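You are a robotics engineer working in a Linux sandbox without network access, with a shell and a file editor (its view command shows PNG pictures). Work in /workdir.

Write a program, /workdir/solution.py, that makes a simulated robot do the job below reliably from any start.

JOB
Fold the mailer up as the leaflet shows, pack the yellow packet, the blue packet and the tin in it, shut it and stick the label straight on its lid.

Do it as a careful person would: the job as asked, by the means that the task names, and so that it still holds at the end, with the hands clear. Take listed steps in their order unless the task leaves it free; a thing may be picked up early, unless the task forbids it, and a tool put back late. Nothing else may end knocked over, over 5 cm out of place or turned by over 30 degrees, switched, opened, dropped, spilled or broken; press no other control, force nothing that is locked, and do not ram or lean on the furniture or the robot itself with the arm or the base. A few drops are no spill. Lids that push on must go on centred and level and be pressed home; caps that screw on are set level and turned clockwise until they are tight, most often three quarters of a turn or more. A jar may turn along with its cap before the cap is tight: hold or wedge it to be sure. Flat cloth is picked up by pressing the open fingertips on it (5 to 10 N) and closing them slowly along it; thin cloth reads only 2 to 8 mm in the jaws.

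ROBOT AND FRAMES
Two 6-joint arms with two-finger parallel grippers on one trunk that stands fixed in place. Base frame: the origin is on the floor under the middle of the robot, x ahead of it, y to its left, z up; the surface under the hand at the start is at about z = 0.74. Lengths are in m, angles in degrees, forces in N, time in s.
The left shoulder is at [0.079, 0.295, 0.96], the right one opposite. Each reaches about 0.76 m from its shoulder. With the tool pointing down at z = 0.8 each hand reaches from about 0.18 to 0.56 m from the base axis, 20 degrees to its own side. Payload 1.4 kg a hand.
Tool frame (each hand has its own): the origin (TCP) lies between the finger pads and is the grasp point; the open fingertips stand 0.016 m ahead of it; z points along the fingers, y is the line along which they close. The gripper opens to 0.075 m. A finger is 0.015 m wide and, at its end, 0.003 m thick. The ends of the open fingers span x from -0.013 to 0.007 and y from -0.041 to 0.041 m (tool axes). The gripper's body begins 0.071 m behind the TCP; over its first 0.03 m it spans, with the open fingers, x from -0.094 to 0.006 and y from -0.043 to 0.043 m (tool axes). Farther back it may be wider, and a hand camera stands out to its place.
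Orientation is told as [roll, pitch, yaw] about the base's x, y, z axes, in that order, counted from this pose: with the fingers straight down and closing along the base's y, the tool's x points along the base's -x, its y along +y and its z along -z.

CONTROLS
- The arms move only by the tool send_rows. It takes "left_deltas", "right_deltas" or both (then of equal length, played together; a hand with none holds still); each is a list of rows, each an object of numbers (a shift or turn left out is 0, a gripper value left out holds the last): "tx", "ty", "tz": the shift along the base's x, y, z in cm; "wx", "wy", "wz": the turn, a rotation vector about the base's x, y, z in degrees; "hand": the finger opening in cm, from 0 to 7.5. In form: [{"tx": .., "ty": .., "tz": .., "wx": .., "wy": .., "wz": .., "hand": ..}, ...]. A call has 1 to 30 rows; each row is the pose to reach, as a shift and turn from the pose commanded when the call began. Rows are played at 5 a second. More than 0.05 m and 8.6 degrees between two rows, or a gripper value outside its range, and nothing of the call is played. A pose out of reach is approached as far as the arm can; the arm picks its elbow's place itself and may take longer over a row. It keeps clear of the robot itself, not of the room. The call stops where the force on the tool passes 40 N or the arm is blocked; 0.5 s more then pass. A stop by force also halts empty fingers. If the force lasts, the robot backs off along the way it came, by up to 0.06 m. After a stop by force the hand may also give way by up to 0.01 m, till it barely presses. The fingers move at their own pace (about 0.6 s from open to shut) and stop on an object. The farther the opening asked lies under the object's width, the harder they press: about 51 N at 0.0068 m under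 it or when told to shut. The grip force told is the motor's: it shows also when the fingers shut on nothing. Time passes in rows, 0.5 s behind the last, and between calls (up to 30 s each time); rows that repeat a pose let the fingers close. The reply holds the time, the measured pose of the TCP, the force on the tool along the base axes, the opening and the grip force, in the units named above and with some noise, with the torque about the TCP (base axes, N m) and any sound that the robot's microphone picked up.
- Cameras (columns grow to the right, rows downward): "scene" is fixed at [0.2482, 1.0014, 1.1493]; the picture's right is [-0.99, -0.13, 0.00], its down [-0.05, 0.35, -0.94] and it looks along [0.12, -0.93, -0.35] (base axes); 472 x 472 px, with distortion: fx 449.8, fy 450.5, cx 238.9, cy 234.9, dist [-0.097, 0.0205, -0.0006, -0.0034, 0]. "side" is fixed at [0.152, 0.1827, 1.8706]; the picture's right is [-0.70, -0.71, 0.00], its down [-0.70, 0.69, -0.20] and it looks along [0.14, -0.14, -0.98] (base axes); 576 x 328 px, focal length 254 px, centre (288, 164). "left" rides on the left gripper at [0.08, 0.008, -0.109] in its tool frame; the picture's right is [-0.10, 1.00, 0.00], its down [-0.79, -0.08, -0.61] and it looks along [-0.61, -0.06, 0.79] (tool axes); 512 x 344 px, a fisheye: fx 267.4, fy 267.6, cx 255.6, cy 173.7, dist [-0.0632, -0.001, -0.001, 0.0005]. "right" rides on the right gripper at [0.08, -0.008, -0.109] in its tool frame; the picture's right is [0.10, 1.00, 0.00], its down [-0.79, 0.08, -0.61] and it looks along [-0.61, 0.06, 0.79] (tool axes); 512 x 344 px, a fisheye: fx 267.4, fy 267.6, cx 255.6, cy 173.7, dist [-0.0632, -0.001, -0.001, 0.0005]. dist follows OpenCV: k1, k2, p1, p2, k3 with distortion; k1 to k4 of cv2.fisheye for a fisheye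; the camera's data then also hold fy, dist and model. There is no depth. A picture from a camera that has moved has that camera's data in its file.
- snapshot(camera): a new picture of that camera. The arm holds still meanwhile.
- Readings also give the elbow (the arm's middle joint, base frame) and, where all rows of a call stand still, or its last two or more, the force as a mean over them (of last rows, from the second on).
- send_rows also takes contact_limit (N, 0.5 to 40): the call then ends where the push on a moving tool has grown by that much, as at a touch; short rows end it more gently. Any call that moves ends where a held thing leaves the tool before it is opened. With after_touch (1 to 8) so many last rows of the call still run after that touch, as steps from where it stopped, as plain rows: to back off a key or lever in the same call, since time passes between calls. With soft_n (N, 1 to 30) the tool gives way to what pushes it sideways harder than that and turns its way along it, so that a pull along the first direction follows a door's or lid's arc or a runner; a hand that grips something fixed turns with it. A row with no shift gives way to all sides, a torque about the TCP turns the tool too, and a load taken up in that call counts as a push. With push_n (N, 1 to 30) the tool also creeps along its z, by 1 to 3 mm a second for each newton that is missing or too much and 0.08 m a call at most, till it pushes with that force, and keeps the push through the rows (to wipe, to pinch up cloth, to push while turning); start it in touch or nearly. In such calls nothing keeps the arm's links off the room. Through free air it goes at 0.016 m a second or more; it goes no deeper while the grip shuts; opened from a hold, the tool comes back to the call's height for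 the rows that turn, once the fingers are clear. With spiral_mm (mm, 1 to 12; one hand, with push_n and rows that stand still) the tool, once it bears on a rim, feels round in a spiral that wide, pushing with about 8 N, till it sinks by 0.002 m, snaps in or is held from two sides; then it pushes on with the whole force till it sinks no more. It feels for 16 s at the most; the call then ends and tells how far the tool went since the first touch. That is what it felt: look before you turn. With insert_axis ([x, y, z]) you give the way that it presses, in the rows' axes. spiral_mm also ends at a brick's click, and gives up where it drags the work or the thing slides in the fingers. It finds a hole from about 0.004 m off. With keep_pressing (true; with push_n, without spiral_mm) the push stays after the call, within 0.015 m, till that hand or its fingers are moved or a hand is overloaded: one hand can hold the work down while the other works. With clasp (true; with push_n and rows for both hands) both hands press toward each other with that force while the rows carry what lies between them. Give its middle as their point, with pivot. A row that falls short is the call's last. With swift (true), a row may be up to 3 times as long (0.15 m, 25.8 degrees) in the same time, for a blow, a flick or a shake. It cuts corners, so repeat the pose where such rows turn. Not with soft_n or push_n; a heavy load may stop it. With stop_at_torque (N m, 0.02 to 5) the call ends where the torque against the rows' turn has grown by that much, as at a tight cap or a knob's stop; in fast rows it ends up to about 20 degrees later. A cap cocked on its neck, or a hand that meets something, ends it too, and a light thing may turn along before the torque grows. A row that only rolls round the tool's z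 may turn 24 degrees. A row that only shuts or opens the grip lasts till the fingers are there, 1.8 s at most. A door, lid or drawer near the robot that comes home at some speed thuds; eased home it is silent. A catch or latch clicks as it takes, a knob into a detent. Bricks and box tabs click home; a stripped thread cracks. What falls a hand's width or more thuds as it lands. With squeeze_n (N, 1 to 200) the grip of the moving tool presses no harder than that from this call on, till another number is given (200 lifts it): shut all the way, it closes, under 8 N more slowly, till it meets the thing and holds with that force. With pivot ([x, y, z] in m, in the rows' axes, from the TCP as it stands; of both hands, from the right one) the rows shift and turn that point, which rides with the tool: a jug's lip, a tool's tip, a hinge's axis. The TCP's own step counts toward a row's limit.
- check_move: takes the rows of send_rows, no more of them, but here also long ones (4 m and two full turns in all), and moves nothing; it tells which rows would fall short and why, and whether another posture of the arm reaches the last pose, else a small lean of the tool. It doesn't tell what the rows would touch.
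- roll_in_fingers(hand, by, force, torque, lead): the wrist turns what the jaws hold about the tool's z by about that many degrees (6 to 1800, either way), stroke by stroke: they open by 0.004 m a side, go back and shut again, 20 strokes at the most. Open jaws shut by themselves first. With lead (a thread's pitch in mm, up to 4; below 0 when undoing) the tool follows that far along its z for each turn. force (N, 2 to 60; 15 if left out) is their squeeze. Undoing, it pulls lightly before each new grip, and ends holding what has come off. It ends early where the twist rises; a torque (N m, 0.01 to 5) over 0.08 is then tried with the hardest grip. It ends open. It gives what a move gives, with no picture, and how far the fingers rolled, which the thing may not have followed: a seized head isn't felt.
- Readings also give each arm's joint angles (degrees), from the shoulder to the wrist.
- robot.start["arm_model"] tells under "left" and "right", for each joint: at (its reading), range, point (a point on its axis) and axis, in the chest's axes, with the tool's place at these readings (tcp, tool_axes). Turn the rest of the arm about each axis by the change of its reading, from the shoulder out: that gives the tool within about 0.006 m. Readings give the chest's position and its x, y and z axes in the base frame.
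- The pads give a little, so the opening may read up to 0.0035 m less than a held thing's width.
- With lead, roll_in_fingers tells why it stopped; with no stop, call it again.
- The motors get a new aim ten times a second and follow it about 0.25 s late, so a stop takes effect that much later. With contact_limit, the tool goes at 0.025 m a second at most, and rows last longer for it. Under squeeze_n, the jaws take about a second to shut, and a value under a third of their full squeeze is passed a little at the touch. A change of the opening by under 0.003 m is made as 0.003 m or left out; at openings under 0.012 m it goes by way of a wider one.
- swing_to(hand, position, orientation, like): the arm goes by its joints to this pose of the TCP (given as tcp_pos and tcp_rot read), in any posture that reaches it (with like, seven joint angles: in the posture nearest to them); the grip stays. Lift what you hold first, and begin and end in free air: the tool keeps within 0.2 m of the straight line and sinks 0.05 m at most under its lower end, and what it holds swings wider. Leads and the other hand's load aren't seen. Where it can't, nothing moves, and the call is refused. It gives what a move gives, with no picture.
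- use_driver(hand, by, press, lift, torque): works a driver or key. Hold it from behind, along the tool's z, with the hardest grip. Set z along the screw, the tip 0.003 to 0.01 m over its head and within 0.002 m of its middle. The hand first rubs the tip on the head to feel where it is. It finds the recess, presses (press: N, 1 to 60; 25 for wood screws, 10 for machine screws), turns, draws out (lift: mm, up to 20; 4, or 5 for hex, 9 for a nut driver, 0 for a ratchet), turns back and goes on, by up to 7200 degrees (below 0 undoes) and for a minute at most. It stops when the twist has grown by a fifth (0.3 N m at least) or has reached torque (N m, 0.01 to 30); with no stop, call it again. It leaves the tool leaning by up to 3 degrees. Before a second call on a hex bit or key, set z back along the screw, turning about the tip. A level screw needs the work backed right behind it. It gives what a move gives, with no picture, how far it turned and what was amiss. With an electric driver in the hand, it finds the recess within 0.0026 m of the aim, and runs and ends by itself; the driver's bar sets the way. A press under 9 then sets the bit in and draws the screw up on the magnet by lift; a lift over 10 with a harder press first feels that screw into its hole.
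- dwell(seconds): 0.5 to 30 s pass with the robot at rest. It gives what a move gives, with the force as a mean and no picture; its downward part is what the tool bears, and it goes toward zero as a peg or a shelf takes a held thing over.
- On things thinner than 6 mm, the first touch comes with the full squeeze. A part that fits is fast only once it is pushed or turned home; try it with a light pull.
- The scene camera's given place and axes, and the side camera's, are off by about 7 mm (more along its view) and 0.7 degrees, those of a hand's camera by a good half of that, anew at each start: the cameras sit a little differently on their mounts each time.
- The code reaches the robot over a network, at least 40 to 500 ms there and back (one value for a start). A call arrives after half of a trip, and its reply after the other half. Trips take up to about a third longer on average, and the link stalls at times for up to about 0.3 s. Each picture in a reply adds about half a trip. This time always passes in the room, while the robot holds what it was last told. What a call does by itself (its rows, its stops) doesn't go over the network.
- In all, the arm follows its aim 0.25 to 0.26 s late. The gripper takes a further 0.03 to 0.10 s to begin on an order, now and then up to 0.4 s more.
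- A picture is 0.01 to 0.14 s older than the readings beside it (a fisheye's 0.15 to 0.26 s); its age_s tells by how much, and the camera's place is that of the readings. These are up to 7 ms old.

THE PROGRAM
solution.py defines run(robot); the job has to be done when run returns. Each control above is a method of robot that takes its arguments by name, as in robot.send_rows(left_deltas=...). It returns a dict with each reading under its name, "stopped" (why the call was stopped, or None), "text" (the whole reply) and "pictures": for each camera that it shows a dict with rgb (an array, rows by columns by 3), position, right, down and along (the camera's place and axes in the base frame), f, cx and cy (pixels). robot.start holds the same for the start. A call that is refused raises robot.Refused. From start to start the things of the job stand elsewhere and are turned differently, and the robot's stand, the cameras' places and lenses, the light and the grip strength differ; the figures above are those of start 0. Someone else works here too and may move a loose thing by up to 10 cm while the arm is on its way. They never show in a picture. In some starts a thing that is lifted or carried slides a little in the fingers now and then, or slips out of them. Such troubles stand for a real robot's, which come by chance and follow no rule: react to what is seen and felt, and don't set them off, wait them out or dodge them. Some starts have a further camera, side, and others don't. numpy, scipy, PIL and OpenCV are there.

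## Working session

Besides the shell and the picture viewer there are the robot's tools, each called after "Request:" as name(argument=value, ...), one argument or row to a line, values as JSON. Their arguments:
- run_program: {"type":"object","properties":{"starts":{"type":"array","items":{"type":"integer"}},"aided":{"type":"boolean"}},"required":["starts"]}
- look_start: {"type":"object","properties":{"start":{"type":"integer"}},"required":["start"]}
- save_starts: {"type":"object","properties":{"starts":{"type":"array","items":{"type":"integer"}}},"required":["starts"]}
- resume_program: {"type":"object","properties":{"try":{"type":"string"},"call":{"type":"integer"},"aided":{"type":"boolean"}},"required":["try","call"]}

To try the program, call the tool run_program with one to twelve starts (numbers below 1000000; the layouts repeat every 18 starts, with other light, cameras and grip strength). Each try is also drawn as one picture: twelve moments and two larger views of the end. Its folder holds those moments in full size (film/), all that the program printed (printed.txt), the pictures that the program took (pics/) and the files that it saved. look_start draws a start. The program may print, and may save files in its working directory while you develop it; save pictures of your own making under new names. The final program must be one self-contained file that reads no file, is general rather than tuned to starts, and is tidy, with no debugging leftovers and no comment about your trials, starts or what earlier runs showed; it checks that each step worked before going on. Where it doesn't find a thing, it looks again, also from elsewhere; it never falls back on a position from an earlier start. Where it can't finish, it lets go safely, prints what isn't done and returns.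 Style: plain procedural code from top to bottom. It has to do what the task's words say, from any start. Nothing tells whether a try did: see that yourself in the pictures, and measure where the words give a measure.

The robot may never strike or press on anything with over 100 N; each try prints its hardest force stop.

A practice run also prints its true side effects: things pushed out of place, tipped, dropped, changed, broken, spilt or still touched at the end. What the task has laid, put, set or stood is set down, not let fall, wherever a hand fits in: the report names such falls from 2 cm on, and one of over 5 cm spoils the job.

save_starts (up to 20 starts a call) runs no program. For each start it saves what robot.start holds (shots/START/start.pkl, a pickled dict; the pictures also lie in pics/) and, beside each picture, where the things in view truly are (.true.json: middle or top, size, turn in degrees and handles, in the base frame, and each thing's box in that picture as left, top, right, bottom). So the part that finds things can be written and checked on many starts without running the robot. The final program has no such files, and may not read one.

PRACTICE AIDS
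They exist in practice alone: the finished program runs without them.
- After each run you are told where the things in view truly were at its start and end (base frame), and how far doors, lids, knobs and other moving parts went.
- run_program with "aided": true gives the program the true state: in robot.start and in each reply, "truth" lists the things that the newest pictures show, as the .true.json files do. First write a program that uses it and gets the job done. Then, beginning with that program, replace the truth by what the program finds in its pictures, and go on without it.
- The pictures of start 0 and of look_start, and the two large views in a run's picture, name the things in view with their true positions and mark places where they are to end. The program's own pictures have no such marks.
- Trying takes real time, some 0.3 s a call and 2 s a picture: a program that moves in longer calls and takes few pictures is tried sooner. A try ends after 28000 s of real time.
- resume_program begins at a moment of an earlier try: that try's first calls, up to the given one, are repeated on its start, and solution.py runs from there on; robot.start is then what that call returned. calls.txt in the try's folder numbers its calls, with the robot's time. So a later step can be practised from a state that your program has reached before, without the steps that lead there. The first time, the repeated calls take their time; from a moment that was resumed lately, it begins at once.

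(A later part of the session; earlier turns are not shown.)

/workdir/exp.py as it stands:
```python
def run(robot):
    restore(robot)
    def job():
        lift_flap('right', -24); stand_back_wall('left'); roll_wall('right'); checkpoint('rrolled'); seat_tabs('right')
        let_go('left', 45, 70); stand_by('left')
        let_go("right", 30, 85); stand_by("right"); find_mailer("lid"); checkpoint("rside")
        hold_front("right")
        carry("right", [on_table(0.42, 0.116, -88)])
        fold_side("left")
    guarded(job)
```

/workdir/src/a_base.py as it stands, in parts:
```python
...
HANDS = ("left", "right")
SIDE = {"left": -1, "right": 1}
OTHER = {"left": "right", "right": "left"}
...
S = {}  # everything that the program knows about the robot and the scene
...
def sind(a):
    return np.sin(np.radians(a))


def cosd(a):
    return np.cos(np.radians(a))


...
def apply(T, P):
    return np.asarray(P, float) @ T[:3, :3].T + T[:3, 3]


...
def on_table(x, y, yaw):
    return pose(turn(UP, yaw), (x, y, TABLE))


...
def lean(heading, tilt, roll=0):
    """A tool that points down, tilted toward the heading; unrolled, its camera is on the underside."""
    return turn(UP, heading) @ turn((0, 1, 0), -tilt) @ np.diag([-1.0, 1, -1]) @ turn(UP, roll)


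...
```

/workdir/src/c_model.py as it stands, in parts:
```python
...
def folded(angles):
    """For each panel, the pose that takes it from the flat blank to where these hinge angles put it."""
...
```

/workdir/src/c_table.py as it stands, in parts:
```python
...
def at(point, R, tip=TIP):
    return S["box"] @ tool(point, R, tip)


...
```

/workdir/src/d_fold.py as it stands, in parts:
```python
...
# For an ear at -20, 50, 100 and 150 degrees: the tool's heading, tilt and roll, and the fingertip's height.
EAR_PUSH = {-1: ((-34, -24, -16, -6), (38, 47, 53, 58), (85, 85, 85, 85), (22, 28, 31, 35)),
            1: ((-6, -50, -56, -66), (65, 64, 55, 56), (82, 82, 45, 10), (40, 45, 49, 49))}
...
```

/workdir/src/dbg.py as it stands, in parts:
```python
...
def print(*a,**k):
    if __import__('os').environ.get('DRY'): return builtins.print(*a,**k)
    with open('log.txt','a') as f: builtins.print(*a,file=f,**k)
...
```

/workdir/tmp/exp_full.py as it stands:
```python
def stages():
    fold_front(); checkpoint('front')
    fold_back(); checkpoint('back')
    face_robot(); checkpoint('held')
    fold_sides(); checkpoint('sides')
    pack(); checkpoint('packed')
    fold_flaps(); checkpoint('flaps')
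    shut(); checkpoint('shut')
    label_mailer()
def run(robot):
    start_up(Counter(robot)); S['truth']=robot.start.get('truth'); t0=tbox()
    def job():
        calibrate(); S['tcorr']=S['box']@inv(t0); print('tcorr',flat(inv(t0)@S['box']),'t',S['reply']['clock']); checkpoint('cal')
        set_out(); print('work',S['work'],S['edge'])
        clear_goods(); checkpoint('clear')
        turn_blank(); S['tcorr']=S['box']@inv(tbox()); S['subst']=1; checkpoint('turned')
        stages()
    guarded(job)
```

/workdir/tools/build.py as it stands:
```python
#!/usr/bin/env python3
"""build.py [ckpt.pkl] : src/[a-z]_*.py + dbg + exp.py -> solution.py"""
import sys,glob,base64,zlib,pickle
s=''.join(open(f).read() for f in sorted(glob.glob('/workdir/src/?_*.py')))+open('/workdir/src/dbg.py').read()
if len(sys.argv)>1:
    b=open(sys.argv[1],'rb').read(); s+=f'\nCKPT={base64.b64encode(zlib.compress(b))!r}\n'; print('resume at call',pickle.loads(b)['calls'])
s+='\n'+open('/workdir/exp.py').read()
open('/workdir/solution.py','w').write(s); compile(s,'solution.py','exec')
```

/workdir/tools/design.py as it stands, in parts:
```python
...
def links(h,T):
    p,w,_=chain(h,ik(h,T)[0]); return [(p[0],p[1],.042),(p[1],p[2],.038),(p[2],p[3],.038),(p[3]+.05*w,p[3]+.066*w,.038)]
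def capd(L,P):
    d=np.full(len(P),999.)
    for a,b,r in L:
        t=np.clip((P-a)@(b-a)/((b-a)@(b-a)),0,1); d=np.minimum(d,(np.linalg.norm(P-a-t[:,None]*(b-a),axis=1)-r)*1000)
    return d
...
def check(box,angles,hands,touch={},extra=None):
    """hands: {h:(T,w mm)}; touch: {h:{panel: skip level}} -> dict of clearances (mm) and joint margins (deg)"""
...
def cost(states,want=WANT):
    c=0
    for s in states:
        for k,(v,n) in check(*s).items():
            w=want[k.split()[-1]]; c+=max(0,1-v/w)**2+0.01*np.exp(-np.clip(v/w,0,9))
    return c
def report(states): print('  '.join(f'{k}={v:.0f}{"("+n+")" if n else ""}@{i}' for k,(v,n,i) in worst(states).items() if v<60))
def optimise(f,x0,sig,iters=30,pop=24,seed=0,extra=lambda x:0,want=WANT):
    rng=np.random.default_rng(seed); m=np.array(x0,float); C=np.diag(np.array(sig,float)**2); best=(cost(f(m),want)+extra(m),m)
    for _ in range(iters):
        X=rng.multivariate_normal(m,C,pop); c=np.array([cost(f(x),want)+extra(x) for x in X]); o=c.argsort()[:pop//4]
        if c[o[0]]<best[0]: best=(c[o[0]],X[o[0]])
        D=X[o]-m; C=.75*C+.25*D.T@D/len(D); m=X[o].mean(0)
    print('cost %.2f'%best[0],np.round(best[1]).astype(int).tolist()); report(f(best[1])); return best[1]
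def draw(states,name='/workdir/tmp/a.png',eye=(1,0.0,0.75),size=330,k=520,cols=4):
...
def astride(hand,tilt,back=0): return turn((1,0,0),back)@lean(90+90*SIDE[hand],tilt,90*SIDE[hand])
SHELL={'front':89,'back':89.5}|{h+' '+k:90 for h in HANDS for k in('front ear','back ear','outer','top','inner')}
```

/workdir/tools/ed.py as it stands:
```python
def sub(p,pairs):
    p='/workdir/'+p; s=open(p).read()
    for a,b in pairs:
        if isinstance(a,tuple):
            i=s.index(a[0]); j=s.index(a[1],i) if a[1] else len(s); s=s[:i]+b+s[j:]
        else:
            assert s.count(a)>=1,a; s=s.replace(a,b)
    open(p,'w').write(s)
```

```bash
cd /workdir; N=70 W=200 tools/lg 066 114 "CK rside" "CK lears"; ls runs/066_start114 runs/066_start114/film; cat tmp/d14.py
```

```text
CK rside 267
grasp r t542 22,-56,40 e -1,0,-1 F -0,1,0 w2.0 fw=90 rfe=90 riw=90 row=90 rwt=90 rbe=90 bw=90 |436 167 742 -81 t0
LOC 19 t545 share 0.91 doubt 1.0 moved -2,0,-1 err 3.6,-1.6,0.2 t0 front 87(1)/90 back 90(1)/90
ear l t554 -101,-23,30 e 1,-1,1 F -1,-2,1 w0.0 lfe=72 fw=90 rfe=90 riw=90 row=90 rwt=90 rbe=90 |425 112 742 -89 t0
ear l t555 -80,-21,32 e -10,3,-1 F -5,0,1 w0.0 lfe=110 fw=90 rfe=90 riw=90 row=90 rwt=90 rbe=90 |426 110 741 -90 t0
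ear l t557 -77,-29,33 e -14,6,-2 F -6,1,0 w0.0 lfe=119 fw=90 rfe=90 riw=90 row=90 rwt=90 rbe=90 |429 103 742 -92 t0
ear l t560 -75,-30,34 e -16,7,-1 F -8,1,0 w0.0 lfe=126 fw=91 rfe=90 riw=90 row=90 rwt=90 rbe=90 |430 101 741 -93 t0
ears l t563 -172,-24,45 e -1,-2,0 F 2,-2,0 w0.0 fw=91 rfe=90 riw=90 row=90 rwt=90 lfe=70 rbe=90 |430 101 742 -92 t0
LOC 20 t568 share 0.84 doubt 0.9 moved 3,5,-1 err 2.3,0.3,0.5 t0 front 95(1)/nan back 90(1)/nan
   SUBST [] OFF ['left front ear 92/70']
lid r t577 61,54,157 e -1,1,-1 F 0,-0,-0 w2.0 lfe=70 rwt=90 rbe=90 |429 102 742 -92 t1
LOC 21 t579 share 0.89 doubt 1.0 moved -0,-2,-0 err 3.3,-0.2,0.5 t0 back 90(0)/nan lid 1(1)/0
   SUBST [] OFF ['left front ear 92/70']
lean -0.283781638040729
ear l t589 -103,22,47 e -2,1,-0 F -1,2,-2 w0.0 lbe=73 lfe=70 rwt=90 |427 101 742 -91 t0
ear l t591 -69,23,50 e -1,-1,1 F -1,-0,-0 w0.0 lbe=131 lfe=70 bw=90 fw=91 rwt=90 |428 101 742 -91 t0
ear l t593 -58,35,51 e 1,2,2 F -1,-1,1 w0.0 lbe=159 lfe=70 bw=90 fw=91 rwt=90 |428 101 742 -92 t0
ear l t596 -55,39,53 e 2,3,4 F -1,-2,1 w0.0 lbe=167 bw=90 lfe=70 fw=91 rwt=90 |428 101 742 -92 t0
ears l t600 -172,22,63 e -1,1,1 F 1,-1,-0 w0.0 lbe=95 lfe=70 rwt=90 |428 101 742 -92 t0
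LOC 22 t600 share 0.86 doubt 1.1 moved -1,1,1 err 0.8,1.6,1.0 t0 
   SUBST [] OFF ['left front ear 92/70']
CK lears 307
runs/066_start114:
calls.txt
ck_lears.pkl
ck_lrolled.pkl
ck_rrolled.pkl
ck_rside.pkl
film
film.png
loc15.pkl
loc16.pkl
loc17.pkl
loc18.pkl
loc19.pkl
loc20.pkl
loc21.pkl
loc22.pkl
loc23.pkl
loc24.pkl
loc25.pkl
log.txt
pics
printed.txt
solution.py

runs/066_start114/film:
00_477s.png
01_478s.png
02_503s.png
03_507s.png
04_535s.png
05_536s.png
06_569s.png
07_580s.png
08_601s.png
09_613s.png
10_631s.png
11_649s.png
import sys; sys.path.insert(0,'/workdir/tools'); sys.path.insert(0,'/workdir/tmp')
from design import *
from d10 import L,FD
FEED=np.vstack([apply(shifted(on_table(*L[s]),UP*.075),FD) for s in (9,16)])
KN=(-20,45,100,165)
def ear_states(hand,end,box,ang,tab,angles=(-28,0,25,50,75,100,130,160)):
    sg=SIDE[hand]; S['box']=box; out=[]
    for angle in angles:
        heading, tilt, roll, z, opening = (np.interp(angle, KN, row) for row in tab)
        opening=np.clip(opening,0,75)
        along, across = np.array([sg * cosd(angle), -end * sind(angle), 0]), np.array([sg * sind(angle), end * cosd(angle), 0])
        point = np.array([87.3 * sg, 54 * end, z]) + 35 * along + 5 * across
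        T=at(point, lean(90 + sg * (90 + heading), tilt, roll * sg), (0, -sg * opening / 2, 16))
        n=f"{hand} {'back' if end>0 else 'front'} ear"
        out.append((box,ang|{n:max(angle,0)},{hand:(T,opening)},{hand:{n:1}},FEED if hand=='right' else None))
    return out
BOX={'right':on_table(.42,.16,-82),'left':on_table(.42,.116,-88)}
if __name__=='__main__':
  for hand in HANDS:
    for roll in (-110,-90,-60,-30,0,30,60,90,120):
      print(hand,roll,end=' '); report(ear_states(hand,1,BOX[hand],{'front':85,'back':92,f'{hand} front ear':90},[(-12,-30,-42,-50),(65,62,60,60),(roll,)*4,(32,38,45,48),(0,)*4]))
```

```bash
cd /workdir; cat > tmp/d20.py <<'EOF'
import sys; sys.path.insert(0,'/workdir/tools'); sys.path.insert(0,'/workdir/tmp')
from design import *
BOX={'right':on_table(.41,.16,-82),'left':on_table(.42,.116,-88)}
def states(hand,end,tab,angles=(-28,0,25,50,75,100,130,150,157),holder=True):
    sg=SIDE[hand]; box=S['box']=BOX[hand]; out=[]
    for angle in angles:
        heading, tilt, roll, z = (np.interp(angle, (-20, 50, 100, 150), row) for row in tab)
        along, across = np.array([sg * cosd(angle), -end * sind(angle), 0]), np.array([sg * sind(angle), end * cosd(angle), 0])
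        point = np.array([87.3 * sg, 54 * end, z]) + 35 * along + 5 * across
        T=at(point, lean(90 + sg * (90 + heading), tilt, roll * sg))
        n=f"{hand} {'back' if end>0 else 'front'} ear"
        ang={'front':90,'back':90 if hand=='left' else 78}|({f'right {k}':90 for k in('front ear','back ear','outer','top','inner')} if hand=='left' else {})
        H={hand:(T,0)}; o=OTHER[hand]
        x, t = (-42, 28) if o == "left" else (34, 45)
        if holder: H[o]=(at((x, -54, 52), lean(90 + 90 * SIDE[o], t), (0, 0, 0)),2)
        out.append((box,ang|{n:max(angle,0)},H,{hand:{n:1},o:{'front':3}}))
    return out
if __name__=='__main__':
    for hand in HANDS:
        for s in states(hand,-1,EAR_PUSH[-1]): print(hand,end=' '); report([s])
    draw(states('left',-1,EAR_PUSH[-1],(50,100,130,157)),eye=(-.3,0.5,1),k=900,size=400)
EOF
python3 tmp/d20.py
```

```text
left l card=6(left front ear)@0  l table=51@0  l plate=49@0  l joint=30(q3)@0  r card=12(right top)@0  r table=52@0  r joint=56(q5)@0
left l card=4(left front ear)@0  l table=51@0  l joint=35(q3)@0  r card=12(right top)@0  r table=52@0  r joint=56(q5)@0
left l card=10(left front ear)@0  l table=51@0  l joint=41(q3)@0  r card=12(right top)@0  r table=52@0  r joint=56(q5)@0
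left l card=17(left front ear)@0  l table=49@0  l joint=43(q5)@0  r card=12(right top)@0  r table=52@0  r joint=56(q5)@0
left l card=10(left wing)@0  l table=46@0  l joint=39(q5)@0  r card=12(right top)@0  r table=52@0  r joint=56(q5)@0
left l card=-2(left wing)@0  l table=43@0  l joint=36(q5)@0  r card=12(right top)@0  r table=52@0  r joint=56(q5)@0
left l card=-5(left wing)@0  l table=41@0  l joint=32(q5)@0  r card=12(right top)@0  r table=52@0  r joint=56(q5)@0  hands=59@0
left l card=-1(left wing)@0  l table=40@0  l joint=30(q5)@0  r card=12(right top)@0  r table=52@0  r joint=56(q5)@0  hands=57@0
left l card=2(left wing)@0  l table=40@0  l joint=30(q5)@0  r card=12(right top)@0  r table=52@0  r joint=56(q5)@0  hands=56@0
right r card=7(right front ear)@0  r table=51@0  r joint=51(q3)@0  l card=24(left front ear)@0  l joint=44(q3)@0
right r card=5(right front ear)@0  r table=51@0  r joint=53(q3)@0  l card=24(left front ear)@0  l joint=44(q3)@0
right r card=11(right front ear)@0  r table=51@0  r joint=57(q3)@0  l card=24(left front ear)@0  l joint=44(q3)@0
right r card=17(right front ear)@0  r table=49@0  r joint=58(q5)@0  l card=24(left front ear)@0  l joint=44(q3)@0
right r card=19(right wing)@0  r table=46@0  r joint=54(q5)@0  l card=24(left front ear)@0  l joint=44(q3)@0
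right r card=14(right wing)@0  r table=43@0  r joint=50(q5)@0  l card=24(left front ear)@0  l joint=44(q3)@0
right r card=13(right wing)@0  r table=41@0  r joint=45(q5)@0  l card=24(left front ear)@0  l joint=44(q3)@0
right r card=9(right back ear)@0  r table=40@0  r joint=41(q5)@0  l card=24(left front ear)@0  l joint=44(q3)@0  hands=60@0
right r card=6(front)@0  r table=40@0  r joint=42(q5)@0  l card=24(left front ear)@0  l joint=44(q3)@0  hands=58@0
```

View /workdir/tmp/a.png

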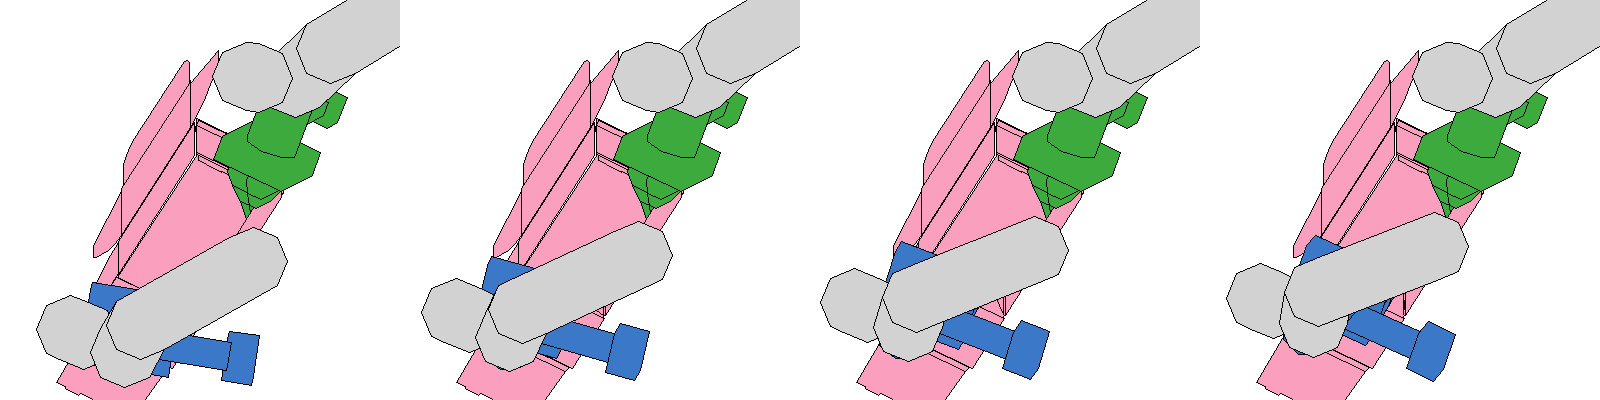

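```bash
cd /workdir; cat > tmp/d21.py <<'EOF'
from d20 import *
import d20
def st(x):
    tab=np.array(x).reshape(4,4); out=[]
    for hand in HANDS:
        s=states(hand,-1,tab,(-28,0,50,75,100,130,157))
        out+=s
        if hand=='left': out+=[(b,a|{'back':94},H,t) for b,a,H,t in s[3:]]
    return out
W=dict(WANT,card=14,hands=50,plate=36)
x0=np.ravel(EAR_PUSH[-1])
optimise(st,x0,[6]*4+[5]*4+[15]*4+[2]*4,iters=16,pop=16,want=W,extra=lambda x:0.002*np.maximum(x[12:]-38,0)@np.maximum(x[12:]-38,0)+2e-4*(np.diff(x.reshape(4,4)[:3],2)**2).sum()/10)
EOF
cd tmp; time python3 d21.py
```

```text
cost 2.31 [-57, -31, -24, -6, 41, 55, 49, 58, 99, 94, 104, 106, 24, 23, 28, 35]
l card=3(left back ear)@10  l table=19@6  l plate=56@0  l joint=12(q3)@0  r card=4(front)@17  r table=19@17  r joint=16(q6)@11  hands=48@6
real	0m25.509s
user	0m25.630s
sys	0m0.076s
```

```bash
cd /workdir; cat > tmp/d21.py <<'EOF'
from d20 import *
from itertools import product
W=dict(WANT,card=14,hands=50,plate=36,table=25)
def st(v,angle):
    tab=[[x]*4 for x in v]; out=[]
    for hand in HANDS:
        s=states(hand,-1,tab,(angle,)); out+=s
        if hand=='left': out+=[(b,a|{'back':94},H,t) for b,a,H,t in s]
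    return out
for angle in (75,105,130,157):
    res=[]
    for v in product((-30,-20,-10,0),(45,55,65,72),(30,55,80,100),(30,38)):
        res.append((cost(st(v,angle),W),v))
    res.sort()
    for c,v in res[:5]: print(angle,'%.2f'%c,v,end=' '); report(st(v,angle))
EOF
cd tmp; time python3 d21.py | cut -c1-200
```

```text
75 0.07 (-20, 45, 100, 30) l card=19(left wing)@1  l table=44@0  l joint=44(q3)@2  r card=12(right top)@0  r table=44@2  r joint=55(q6)@2
75 0.07 (-30, 55, 80, 38) l card=19(left wing)@1  l table=47@0  l joint=38(q5)@0  r card=12(right top)@0  r table=47@2  r joint=56(q3)@2
75 0.07 (-20, 45, 100, 38) l card=15(left wing)@1  l table=52@0  l joint=44(q3)@2  r card=12(right top)@0  r table=52@2  r joint=55(q6)@2
75 0.07 (-30, 55, 55, 38) l card=16(left wing)@1  l table=41@0  l joint=37(q3)@0  r card=12(right top)@0  r table=41@2  r joint=56(q5)@0
75 0.07 (-30, 45, 100, 30) l card=18(left front ear)@0  l table=44@0  l joint=42(q3)@0  r card=12(right top)@0  r table=44@2  r joint=44(q6)@2
105 0.08 (-20, 55, 100, 38) l card=14(left wing)@1  l table=35@0  l joint=35(q5)@0  r card=12(right top)@0  r table=35@2  r joint=49(q6)@2
105 0.08 (-20, 55, 100, 30) l card=17(left front ear)@0  l table=27@0  l joint=35(q5)@0  r card=12(right top)@0  r table=27@2  r joint=49(q6)@2
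105 0.08 (-30, 55, 100, 38) l card=14(left front ear)@0  l table=35@0  l joint=38(q3)@0  r card=12(right top)@0  r table=35@2  r joint=39(q6)@2
105 0.08 (-30, 65, 80, 38) l card=16(front)@0  l table=32@0  l joint=30(q5)@0  r card=12(right top)@0  r table=32@2  r joint=37(q4)@2
105 0.08 (-30, 55, 100, 30) l card=15(left front ear)@0  l table=27@0  l joint=38(q3)@0  r card=12(right top)@0  r table=27@2  r joint=39(q6)@2
130 0.18 (-20, 55, 100, 30) l card=12(front)@0  l table=27@0  l joint=35(q5)@0  r card=11(right front ear)@2  r table=27@2  r joint=47(q6)@2  hands=57@0
130 0.41 (-20, 55, 100, 38) l card=7(left wing)@1  l table=35@0  l joint=35(q5)@0  r card=11(front)@2  r table=35@2  r joint=47(q6)@2  hands=56@0
130 0.43 (-20, 65, 100, 38) l card=12(front)@0  l table=18@0  l joint=25(q5)@0  r card=11(front)@2  r table=18@2  r joint=42(q6)@2  hands=54@0
130 0.59 (-20, 72, 80, 38) l card=6(left wing)@1  l table=21@0  l joint=19(q5)@0  r card=11(front)@2  r table=21@2  r joint=32(q4)@2  hands=59@2
130 0.81 (-30, 55, 80, 38) l card=7(front)@0  l table=47@0  l joint=36(q3)@0  r card=7(front)@2  r table=47@2  r joint=56(q5)@0  hands=52@0
157 2.04 (-10, 72, 80, 38) l card=3(front)@0  l table=21@0  l joint=16(q5)@0  r card=3(front)@2  r table=21@2  r joint=36(q5)@2  hands=56@0
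157 2.07 (-10, 65, 100, 38) l card=3(front)@0  l table=18@0  l joint=23(q5)@0  r card=4(front)@2  r table=18@2  r joint=40(q5)@2  hands=50@0
157 2.10 (-10, 65, 80, 30) l card=3(front)@0  l table=24@0  l joint=24(q5)@0  r card=2(front)@2  r table=24@2  r joint=40(q5)@2  hands=57@0
157 2.10 (-10, 65, 80, 38) l card=2(front)@0  l table=32@0  l joint=24(q5)@0  r card=3(front)@2  r table=32@2  r joint=40(q5)@2  hands=54@0
157 2.20 (-10, 55, 80, 38) l card=0(left wing)@1  l table=47@0  l joint=34(q5)@0  r card=3(front)@2  r table=47@2  r joint=47(q5)@2  hands=53@0
real	0m8.635s
user	0m8.790s
sys	0m0.044s
```

```bash
cd /workdir; cat > tmp/d21.py <<'EOF'
from d20 import *
from itertools import product
def clear(s,h,names,skip=0):
    b,a,H,t=s; F=folded(a); T,w=H[h]
    return min(min(sdf(T,w,P,skip).min(),capd(links(h,T)[1:],P).min()) for P in (apply(b@F[n],SAMP[n]) for n in names))-1.35
for angle in (105,130,145,157):
    res=[]
    for v in product((-30,-25,-20,-15,-10,-5),(45,52,58,65,72),(60,75,90,100,110),(30,34,38)):
        s=states('left',-1,[[x]*4 for x in v],(angle,))[0]; s=(s[0],s[1]|{'back':93},*s[2:]); c=check(*s)
        wing=clear(s,'left',['left wing','lid','back','left back ear']); fr=clear(s,'left',['front']); ear=clear(s,'left',['left front ear'],1)
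        res.append((min(wing,14)+min(fr,6)*1.5+min(ear,4)+min(c['l table'][0],22)*.7+min(c['l joint'][0],15)+min(c['hands'][0],52)*.5,v,round(wing),round(fr),round(ear),*(round(c[k][0]) for k in('l table','l joint','hands'))))
    res.sort(reverse=True)
    for r in res[:6]: print(angle,r[1:])
EOF
cd tmp; time python3 d21.py | cut -c1-200
```

```text
105 ((-15, 65, 90, 30), 14, 25, 17, 24, 24, 67)
105 ((-15, 58, 100, 34), 14, 22, 15, 26, 31, 63)
105 ((-15, 52, 110, 38), 15, 19, 13, 29, 37, 68)
105 ((-20, 65, 90, 38), 15, 24, 17, 32, 25, 63)
105 ((-20, 65, 90, 34), 17, 24, 17, 28, 25, 64)
105 ((-20, 65, 90, 30), 19, 24, 16, 24, 25, 62)
130 ((-20, 52, 110, 38), 16, 10, 9, 29, 38, 63)
130 ((-20, 52, 110, 34), 18, 9, 9, 25, 38, 64)
130 ((-25, 65, 90, 30), 17, 12, 9, 24, 28, 55)
130 ((-25, 58, 100, 38), 17, 9, 7, 30, 34, 61)
130 ((-25, 58, 100, 34), 18, 9, 7, 26, 34, 61)
130 ((-25, 52, 110, 38), 21, 8, 7, 29, 40, 67)
145 ((-20, 72, 90, 38), 13, 7, 4, 21, 20, 49)
145 ((-20, 72, 90, 34), 15, 7, 4, 17, 20, 53)
145 ((-15, 52, 110, 34), 12, 5, 5, 25, 37, 51)
145 ((-20, 65, 90, 30), 10, 7, 4, 24, 26, 52)
145 ((-15, 58, 110, 38), 15, 5, 5, 18, 31, 51)
145 ((-20, 58, 100, 30), 14, 4, 4, 22, 33, 49)
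157 ((-10, 72, 90, 38), 2, 5, 4, 21, 16, 54)
157 ((-15, 72, 75, 38), 13, 0, 0, 21, 18, 57)
157 ((-10, 72, 90, 34), 4, 5, 4, 17, 16, 55)
157 ((-10, 72, 90, 30), 6, 5, 4, 13, 16, 57)
157 ((-10, 65, 90, 38), 0, 5, 4, 32, 23, 54)
157 ((-10, 65, 90, 30), 0, 5, 4, 24, 23, 54)
real	0m13.867s
user	0m14.016s
sys	0m0.054s
```

```bash
cd /workdir; cat > tmp/d22.py <<'EOF'
from d20 import *
def clear(s,h,names,skip=0):
    b,a,H,t=s; F=folded(a); T,w=H[h]
    return min(min(sdf(T,w,P,skip).min(),capd(links(h,T)[1:],P).min()) for P in (apply(b@F[n],SAMP[n]) for n in names))-1.35
for tab in ([(-34,-26,-20,-14),(38,47,53,54),(85,92,104,110),(22,28,32,34)],[(-34,-26,-20,-14),(38,47,54,58),(85,92,104,108),(22,28,32,35)],[(-34,-26,-20,-12),(38,46,50,50),(85,95,108,116),(22,28,32,34)]):
  for h in HANDS:
    for a,s in zip((-28,0,50,100,130,150,157),states(h,-1,tab,(-28,0,50,100,130,150,157))):
        c=check(*s); print(h,a,[round(x) for x in (clear(s,h,[h+' wing','lid','back']),clear(s,h,[h+' back ear']),clear(s,h,['front']),clear(s,h,[h+' front ear'],1),*(c[k][0] for k in(h[0]+' table',h[0]+' joint','hands')))],end='; ') if a in (-28,100,150,157) else 0
    print()
EOF
cd tmp; time python3 d22.py | cut -c1-250
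```

```text
left -28 [43, 73, 25, 2, 51, 30, 95]; left 100 [23, 21, 21, 14, 27, 37, 73]; left 150 [15, 15, 3, 3, 21, 35, 49]; left 157 [16, 16, 0, 0, 21, 35, 47]; 
right -28 [51, 85, 24, 3, 51, 51, 92]; right 100 [30, 31, 21, 13, 27, 47, 69]; right 150 [22, 23, 4, 4, 21, 43, 51]; right 157 [23, 21, 0, 0, 21, 43, 49]; 
left -28 [43, 73, 25, 2, 51, 30, 95]; left 100 [24, 21, 21, 14, 26, 36, 73]; left 150 [16, 15, 4, 4, 17, 31, 48]; left 157 [16, 17, 0, 0, 17, 31, 45]; 
right -28 [51, 85, 24, 3, 51, 51, 92]; right 100 [31, 31, 21, 14, 26, 46, 69]; right 150 [22, 22, 3, 3, 17, 43, 49]; right 157 [23, 21, 1, 1, 17, 42, 47]; 
left -28 [43, 73, 25, 2, 51, 30, 95]; left 100 [24, 20, 20, 14, 29, 40, 77]; left 150 [17, 12, 4, 4, 23, 39, 49]; left 157 [17, 14, 0, 0, 23, 39, 46]; 
right -28 [51, 85, 24, 3, 51, 51, 92]; right 100 [32, 29, 20, 13, 29, 44, 68]; right 150 [25, 21, 4, 4, 23, 41, 51]; right 157 [26, 19, 0, 0, 23, 41, 50]; 
real	0m0.661s
user	0m0.821s
sys	0m0.044s
```

```bash
cd /workdir; python3 - <<'EOF'
import sys; sys.path.insert(0,'tools')
from ed import sub
sub('src/d_fold.py',[("((-34, -24, -16, -6), (38, 47, 53, 58), (85, 85, 85, 85), (22, 28, 31, 35))","((-34, -26, -20, -10), (38, 47, 53, 54), (85, 92, 104, 110), (22, 28, 32, 34))")])
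EOF
cp tmp/exp_full.py exp.py; python3 tools/build.py; cat tmp/p1.py; (cd tmp; time python3 p1.py 2>&1 | cut -c1-220)
```

```text
import sys; sys.path.insert(0,'/workdir/tools'); sys.path.insert(0,'/workdir/tmp')
from design import *
import design as D,time
from layouts import things,EDGE
from d10 import L
np.set_printoptions(precision=3,suppress=True)
rng=np.random.default_rng(0)
for s in (map(int,sys.argv[1:]) if sys.argv[1:] else range(18)):
    T=things(s); m=[t for t in T if t['name']=='mailer'][0]; t0=time.time()
    S['box']=on_table(*m['centre'][:2],m['yaw']); S['feeder']=shifted(on_table(*L[s]),UP*.075)
    S['goods']={str(i):on_table(*t['centre'][:2],t['yaw']) for i,t in enumerate(t for t in T if t['name'] in('packet','tin'))}
    choose_work_area()
    line=f"{s} work {S['work']} edge {S['edge']-EDGE[s]:.3f} "
    try:
      for _ in range(7):
        names = [name for name, place in S["goods"].items() if not (out_of_the_way(place) and way_to_grasp(place))]
        if not names: break
        name = min(names, key=lambda name: np.linalg.norm(S["goods"][name][:2, 3] - (0.36, 0.56)))
        way=way_to_grasp(S['goods'][name],(18, 22, 26, 10, 30, 34, 38, 2, -8))
        if way is None:
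            line+=' HOOK'; p=S['goods'][name]; h=radial('left',p[:3,3])[1]; S['goods'][name]=on_table(p[0,3]-.05*cosd(h),p[1,3]-.05*sind(h),h+30); continue
        S['goods'][name]=parking_place(name,way[0]); line+=' t%d>%.2f,%.2f,%.0f'%(way[0],*flat(S['goods'][name]))
      goal = on_table(*S["work"], 5) @ inv(MIDDLE); line+=' |'; near=9
      for _ in range(8):
        if gap(S["box"], goal)[0] < 0.018 and gap(S["box"], goal)[1] < 5: break
        nooks,way=plan_stroke(goal); S['box']=way[-1]; line+=' %d:%.0f'%(len(way),flat(way[-1])[2])
        near=min(near,min(from_block(apply(inv(S['feeder'])@b,RIM),(0,.038,0),(.06,.059,1)).min() for b in way))
      line+=' feeder %.0f'%(near*1000)
    except Failed as e: line+=' FAILED '+str(e)
    print(line,'%.1fs'%(time.time()-t0))
0 work [0.375 0.1  ] edge 0.056  t18>0.30,0.54,75 t18>0.38,0.54,75 t10>0.46,0.54,75 | 17:5 feeder 112 0.2s
1 work [0.378 0.1  ] edge 0.043  t18>0.33,0.54,75 t18>0.41,0.54,75 t18>0.49,0.54,75 | 33:20 5:5 feeder 132 0.2s
2 work [0.44 0.1 ] edge 0.096  t18>0.39,0.54,75 t18>0.47,0.54,75 t18>0.53,0.48,75 | 2:144 7:144 7:144 25:30 7:5 feeder 3 0.4s
3 work [0.44 0.1 ] edge 0.000  t18>0.39,0.54,75 HOOK t18>0.47,0.54,75 HOOK t34>0.55,0.54,75 | 23:-29 9:5 feeder 56 0.2s
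4 work [0.4 0.1] edge 0.072  t18>0.31,0.54,75 t30>0.39,0.54,75 t18>0.47,0.54,75 | 26:-19 7:5 feeder 36 0.2s
5 work [0.383 0.1  ] edge 0.036  t18>0.30,0.54,75 t18>0.38,0.54,75 | 6:5 feeder 123 0.1s
6 work [0.44 0.1 ] edge 0.073  t18>0.36,0.54,75 t18>0.44,0.54,75 t18>0.52,0.54,75 | 22:-33 10:5 feeder 0 0.2s
7 work [0.375 0.1  ] edge 0.027  t18>0.27,0.54,15 t18>0.39,0.54,75 t18>0.47,0.54,75 | 26:-10 5:5 feeder 127 0.2s
8 work [0.44 0.1 ] edge 0.035  t18>0.33,0.54,75 HOOK t22>0.41,0.54,75 t26>0.49,0.54,75 | 13:-33 10:5 feeder 98 0.2s
9 work [0.405 0.16 ] edge 0.010  t18>0.35,0.54,75 t18>0.59,0.46,0 | 7:144 24:35 8:5 feeder 17 0.2s
10 work [0.375 0.1  ] edge 0.033  t18>0.29,0.54,75 t18>0.37,0.54,75 t18>0.45,0.54,75 | 21:-10 5:5 feeder 28 0.2s
11 work [0.435 0.1  ] edge 0.050  t18>0.39,0.54,75 HOOK t30>0.47,0.54,75 HOOK t34>0.55,0.54,75 | 9:61 10:24 6:5 feeder 19 0.2s
12 work [0.375 0.1  ] edge 0.039  t18>0.33,0.54,75 t22>0.41,0.54,75 | 21:20 5:5 feeder 151 0.1s
13 work [0.44 0.1 ] edge 0.037  t18>0.33,0.54,60 t18>0.41,0.52,60 t34>0.49,0.50,60 | 16:5 feeder 113 0.2s
14 work [0.44 0.1 ] edge 0.000  t18>0.39,0.54,75 t22>0.47,0.54,75 HOOK t18>0.53,0.48,75 | 19:-33 10:5 feeder 16 0.2s
15 work [0.44 0.1 ] edge 0.031  t18>0.32,0.54,75 t18>0.40,0.54,75 t18>0.48,0.54,75 | 32:-29 9:5 feeder 31 0.2s
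16 work [0.375 0.136] edge 0.056  t18>0.30,0.54,15 t18>0.42,0.54,75 t18>0.50,0.54,75 | 15:5 feeder 59 0.2s
17 work [0.433 0.1  ] edge 0.041  HOOK t22>0.56,0.48,60 | 15:24 6:5 feeder 75 0.1s
real	0m3.853s
user	0m4.015s
sys	0m0.033s
```

```bash
cd /workdir; time python3 tools/scan.py 0 3 9 16 2>&1 | cut -c1-1200
```

```text
0 [0.375, 0.1] scoop:against l joint=-49q6@0/42 | fold_front:up hands=30@4/5 | fold_front:over hands=42@0/23 | fold_front:done hands=39@1/4 | fold_back:over hands=36@4/8
3 [0.44, 0.1] scoop:against l joint=-52q6@0/44 | fold_front:up hands=30@4/5 | fold_front:over hands=42@0/23 | fold_front:done hands=39@1/4 | fold_back:over hands=36@4/8
9 [0.405, 0.16] scoop:against l joint=-39q6@0/43 | fold_front:up hands=30@4/5 | fold_front:over hands=42@0/23 | fold_front:done hands=39@1/4 | fold_back:behind l joint=7q4@3/14 | fold_back:over hands=36@4/8 | lift_flap:tilted r extra=3@12/20 | label:pressed r joint=4far@25/33
16 [0.375, 0.136] scoop:against l joint=-41q6@0/43 | fold_front:up hands=30@4/5 | fold_front:over hands=42@0/23 | fold_front:done hands=39@1/4 | fold_back:over hands=36@4/8 | fold_back:done r extra=6@9/11 | hold_front:grasp r extra=8@0/55
real	0m35.399s
user	0m35.550s
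sys	0m0.049s
```

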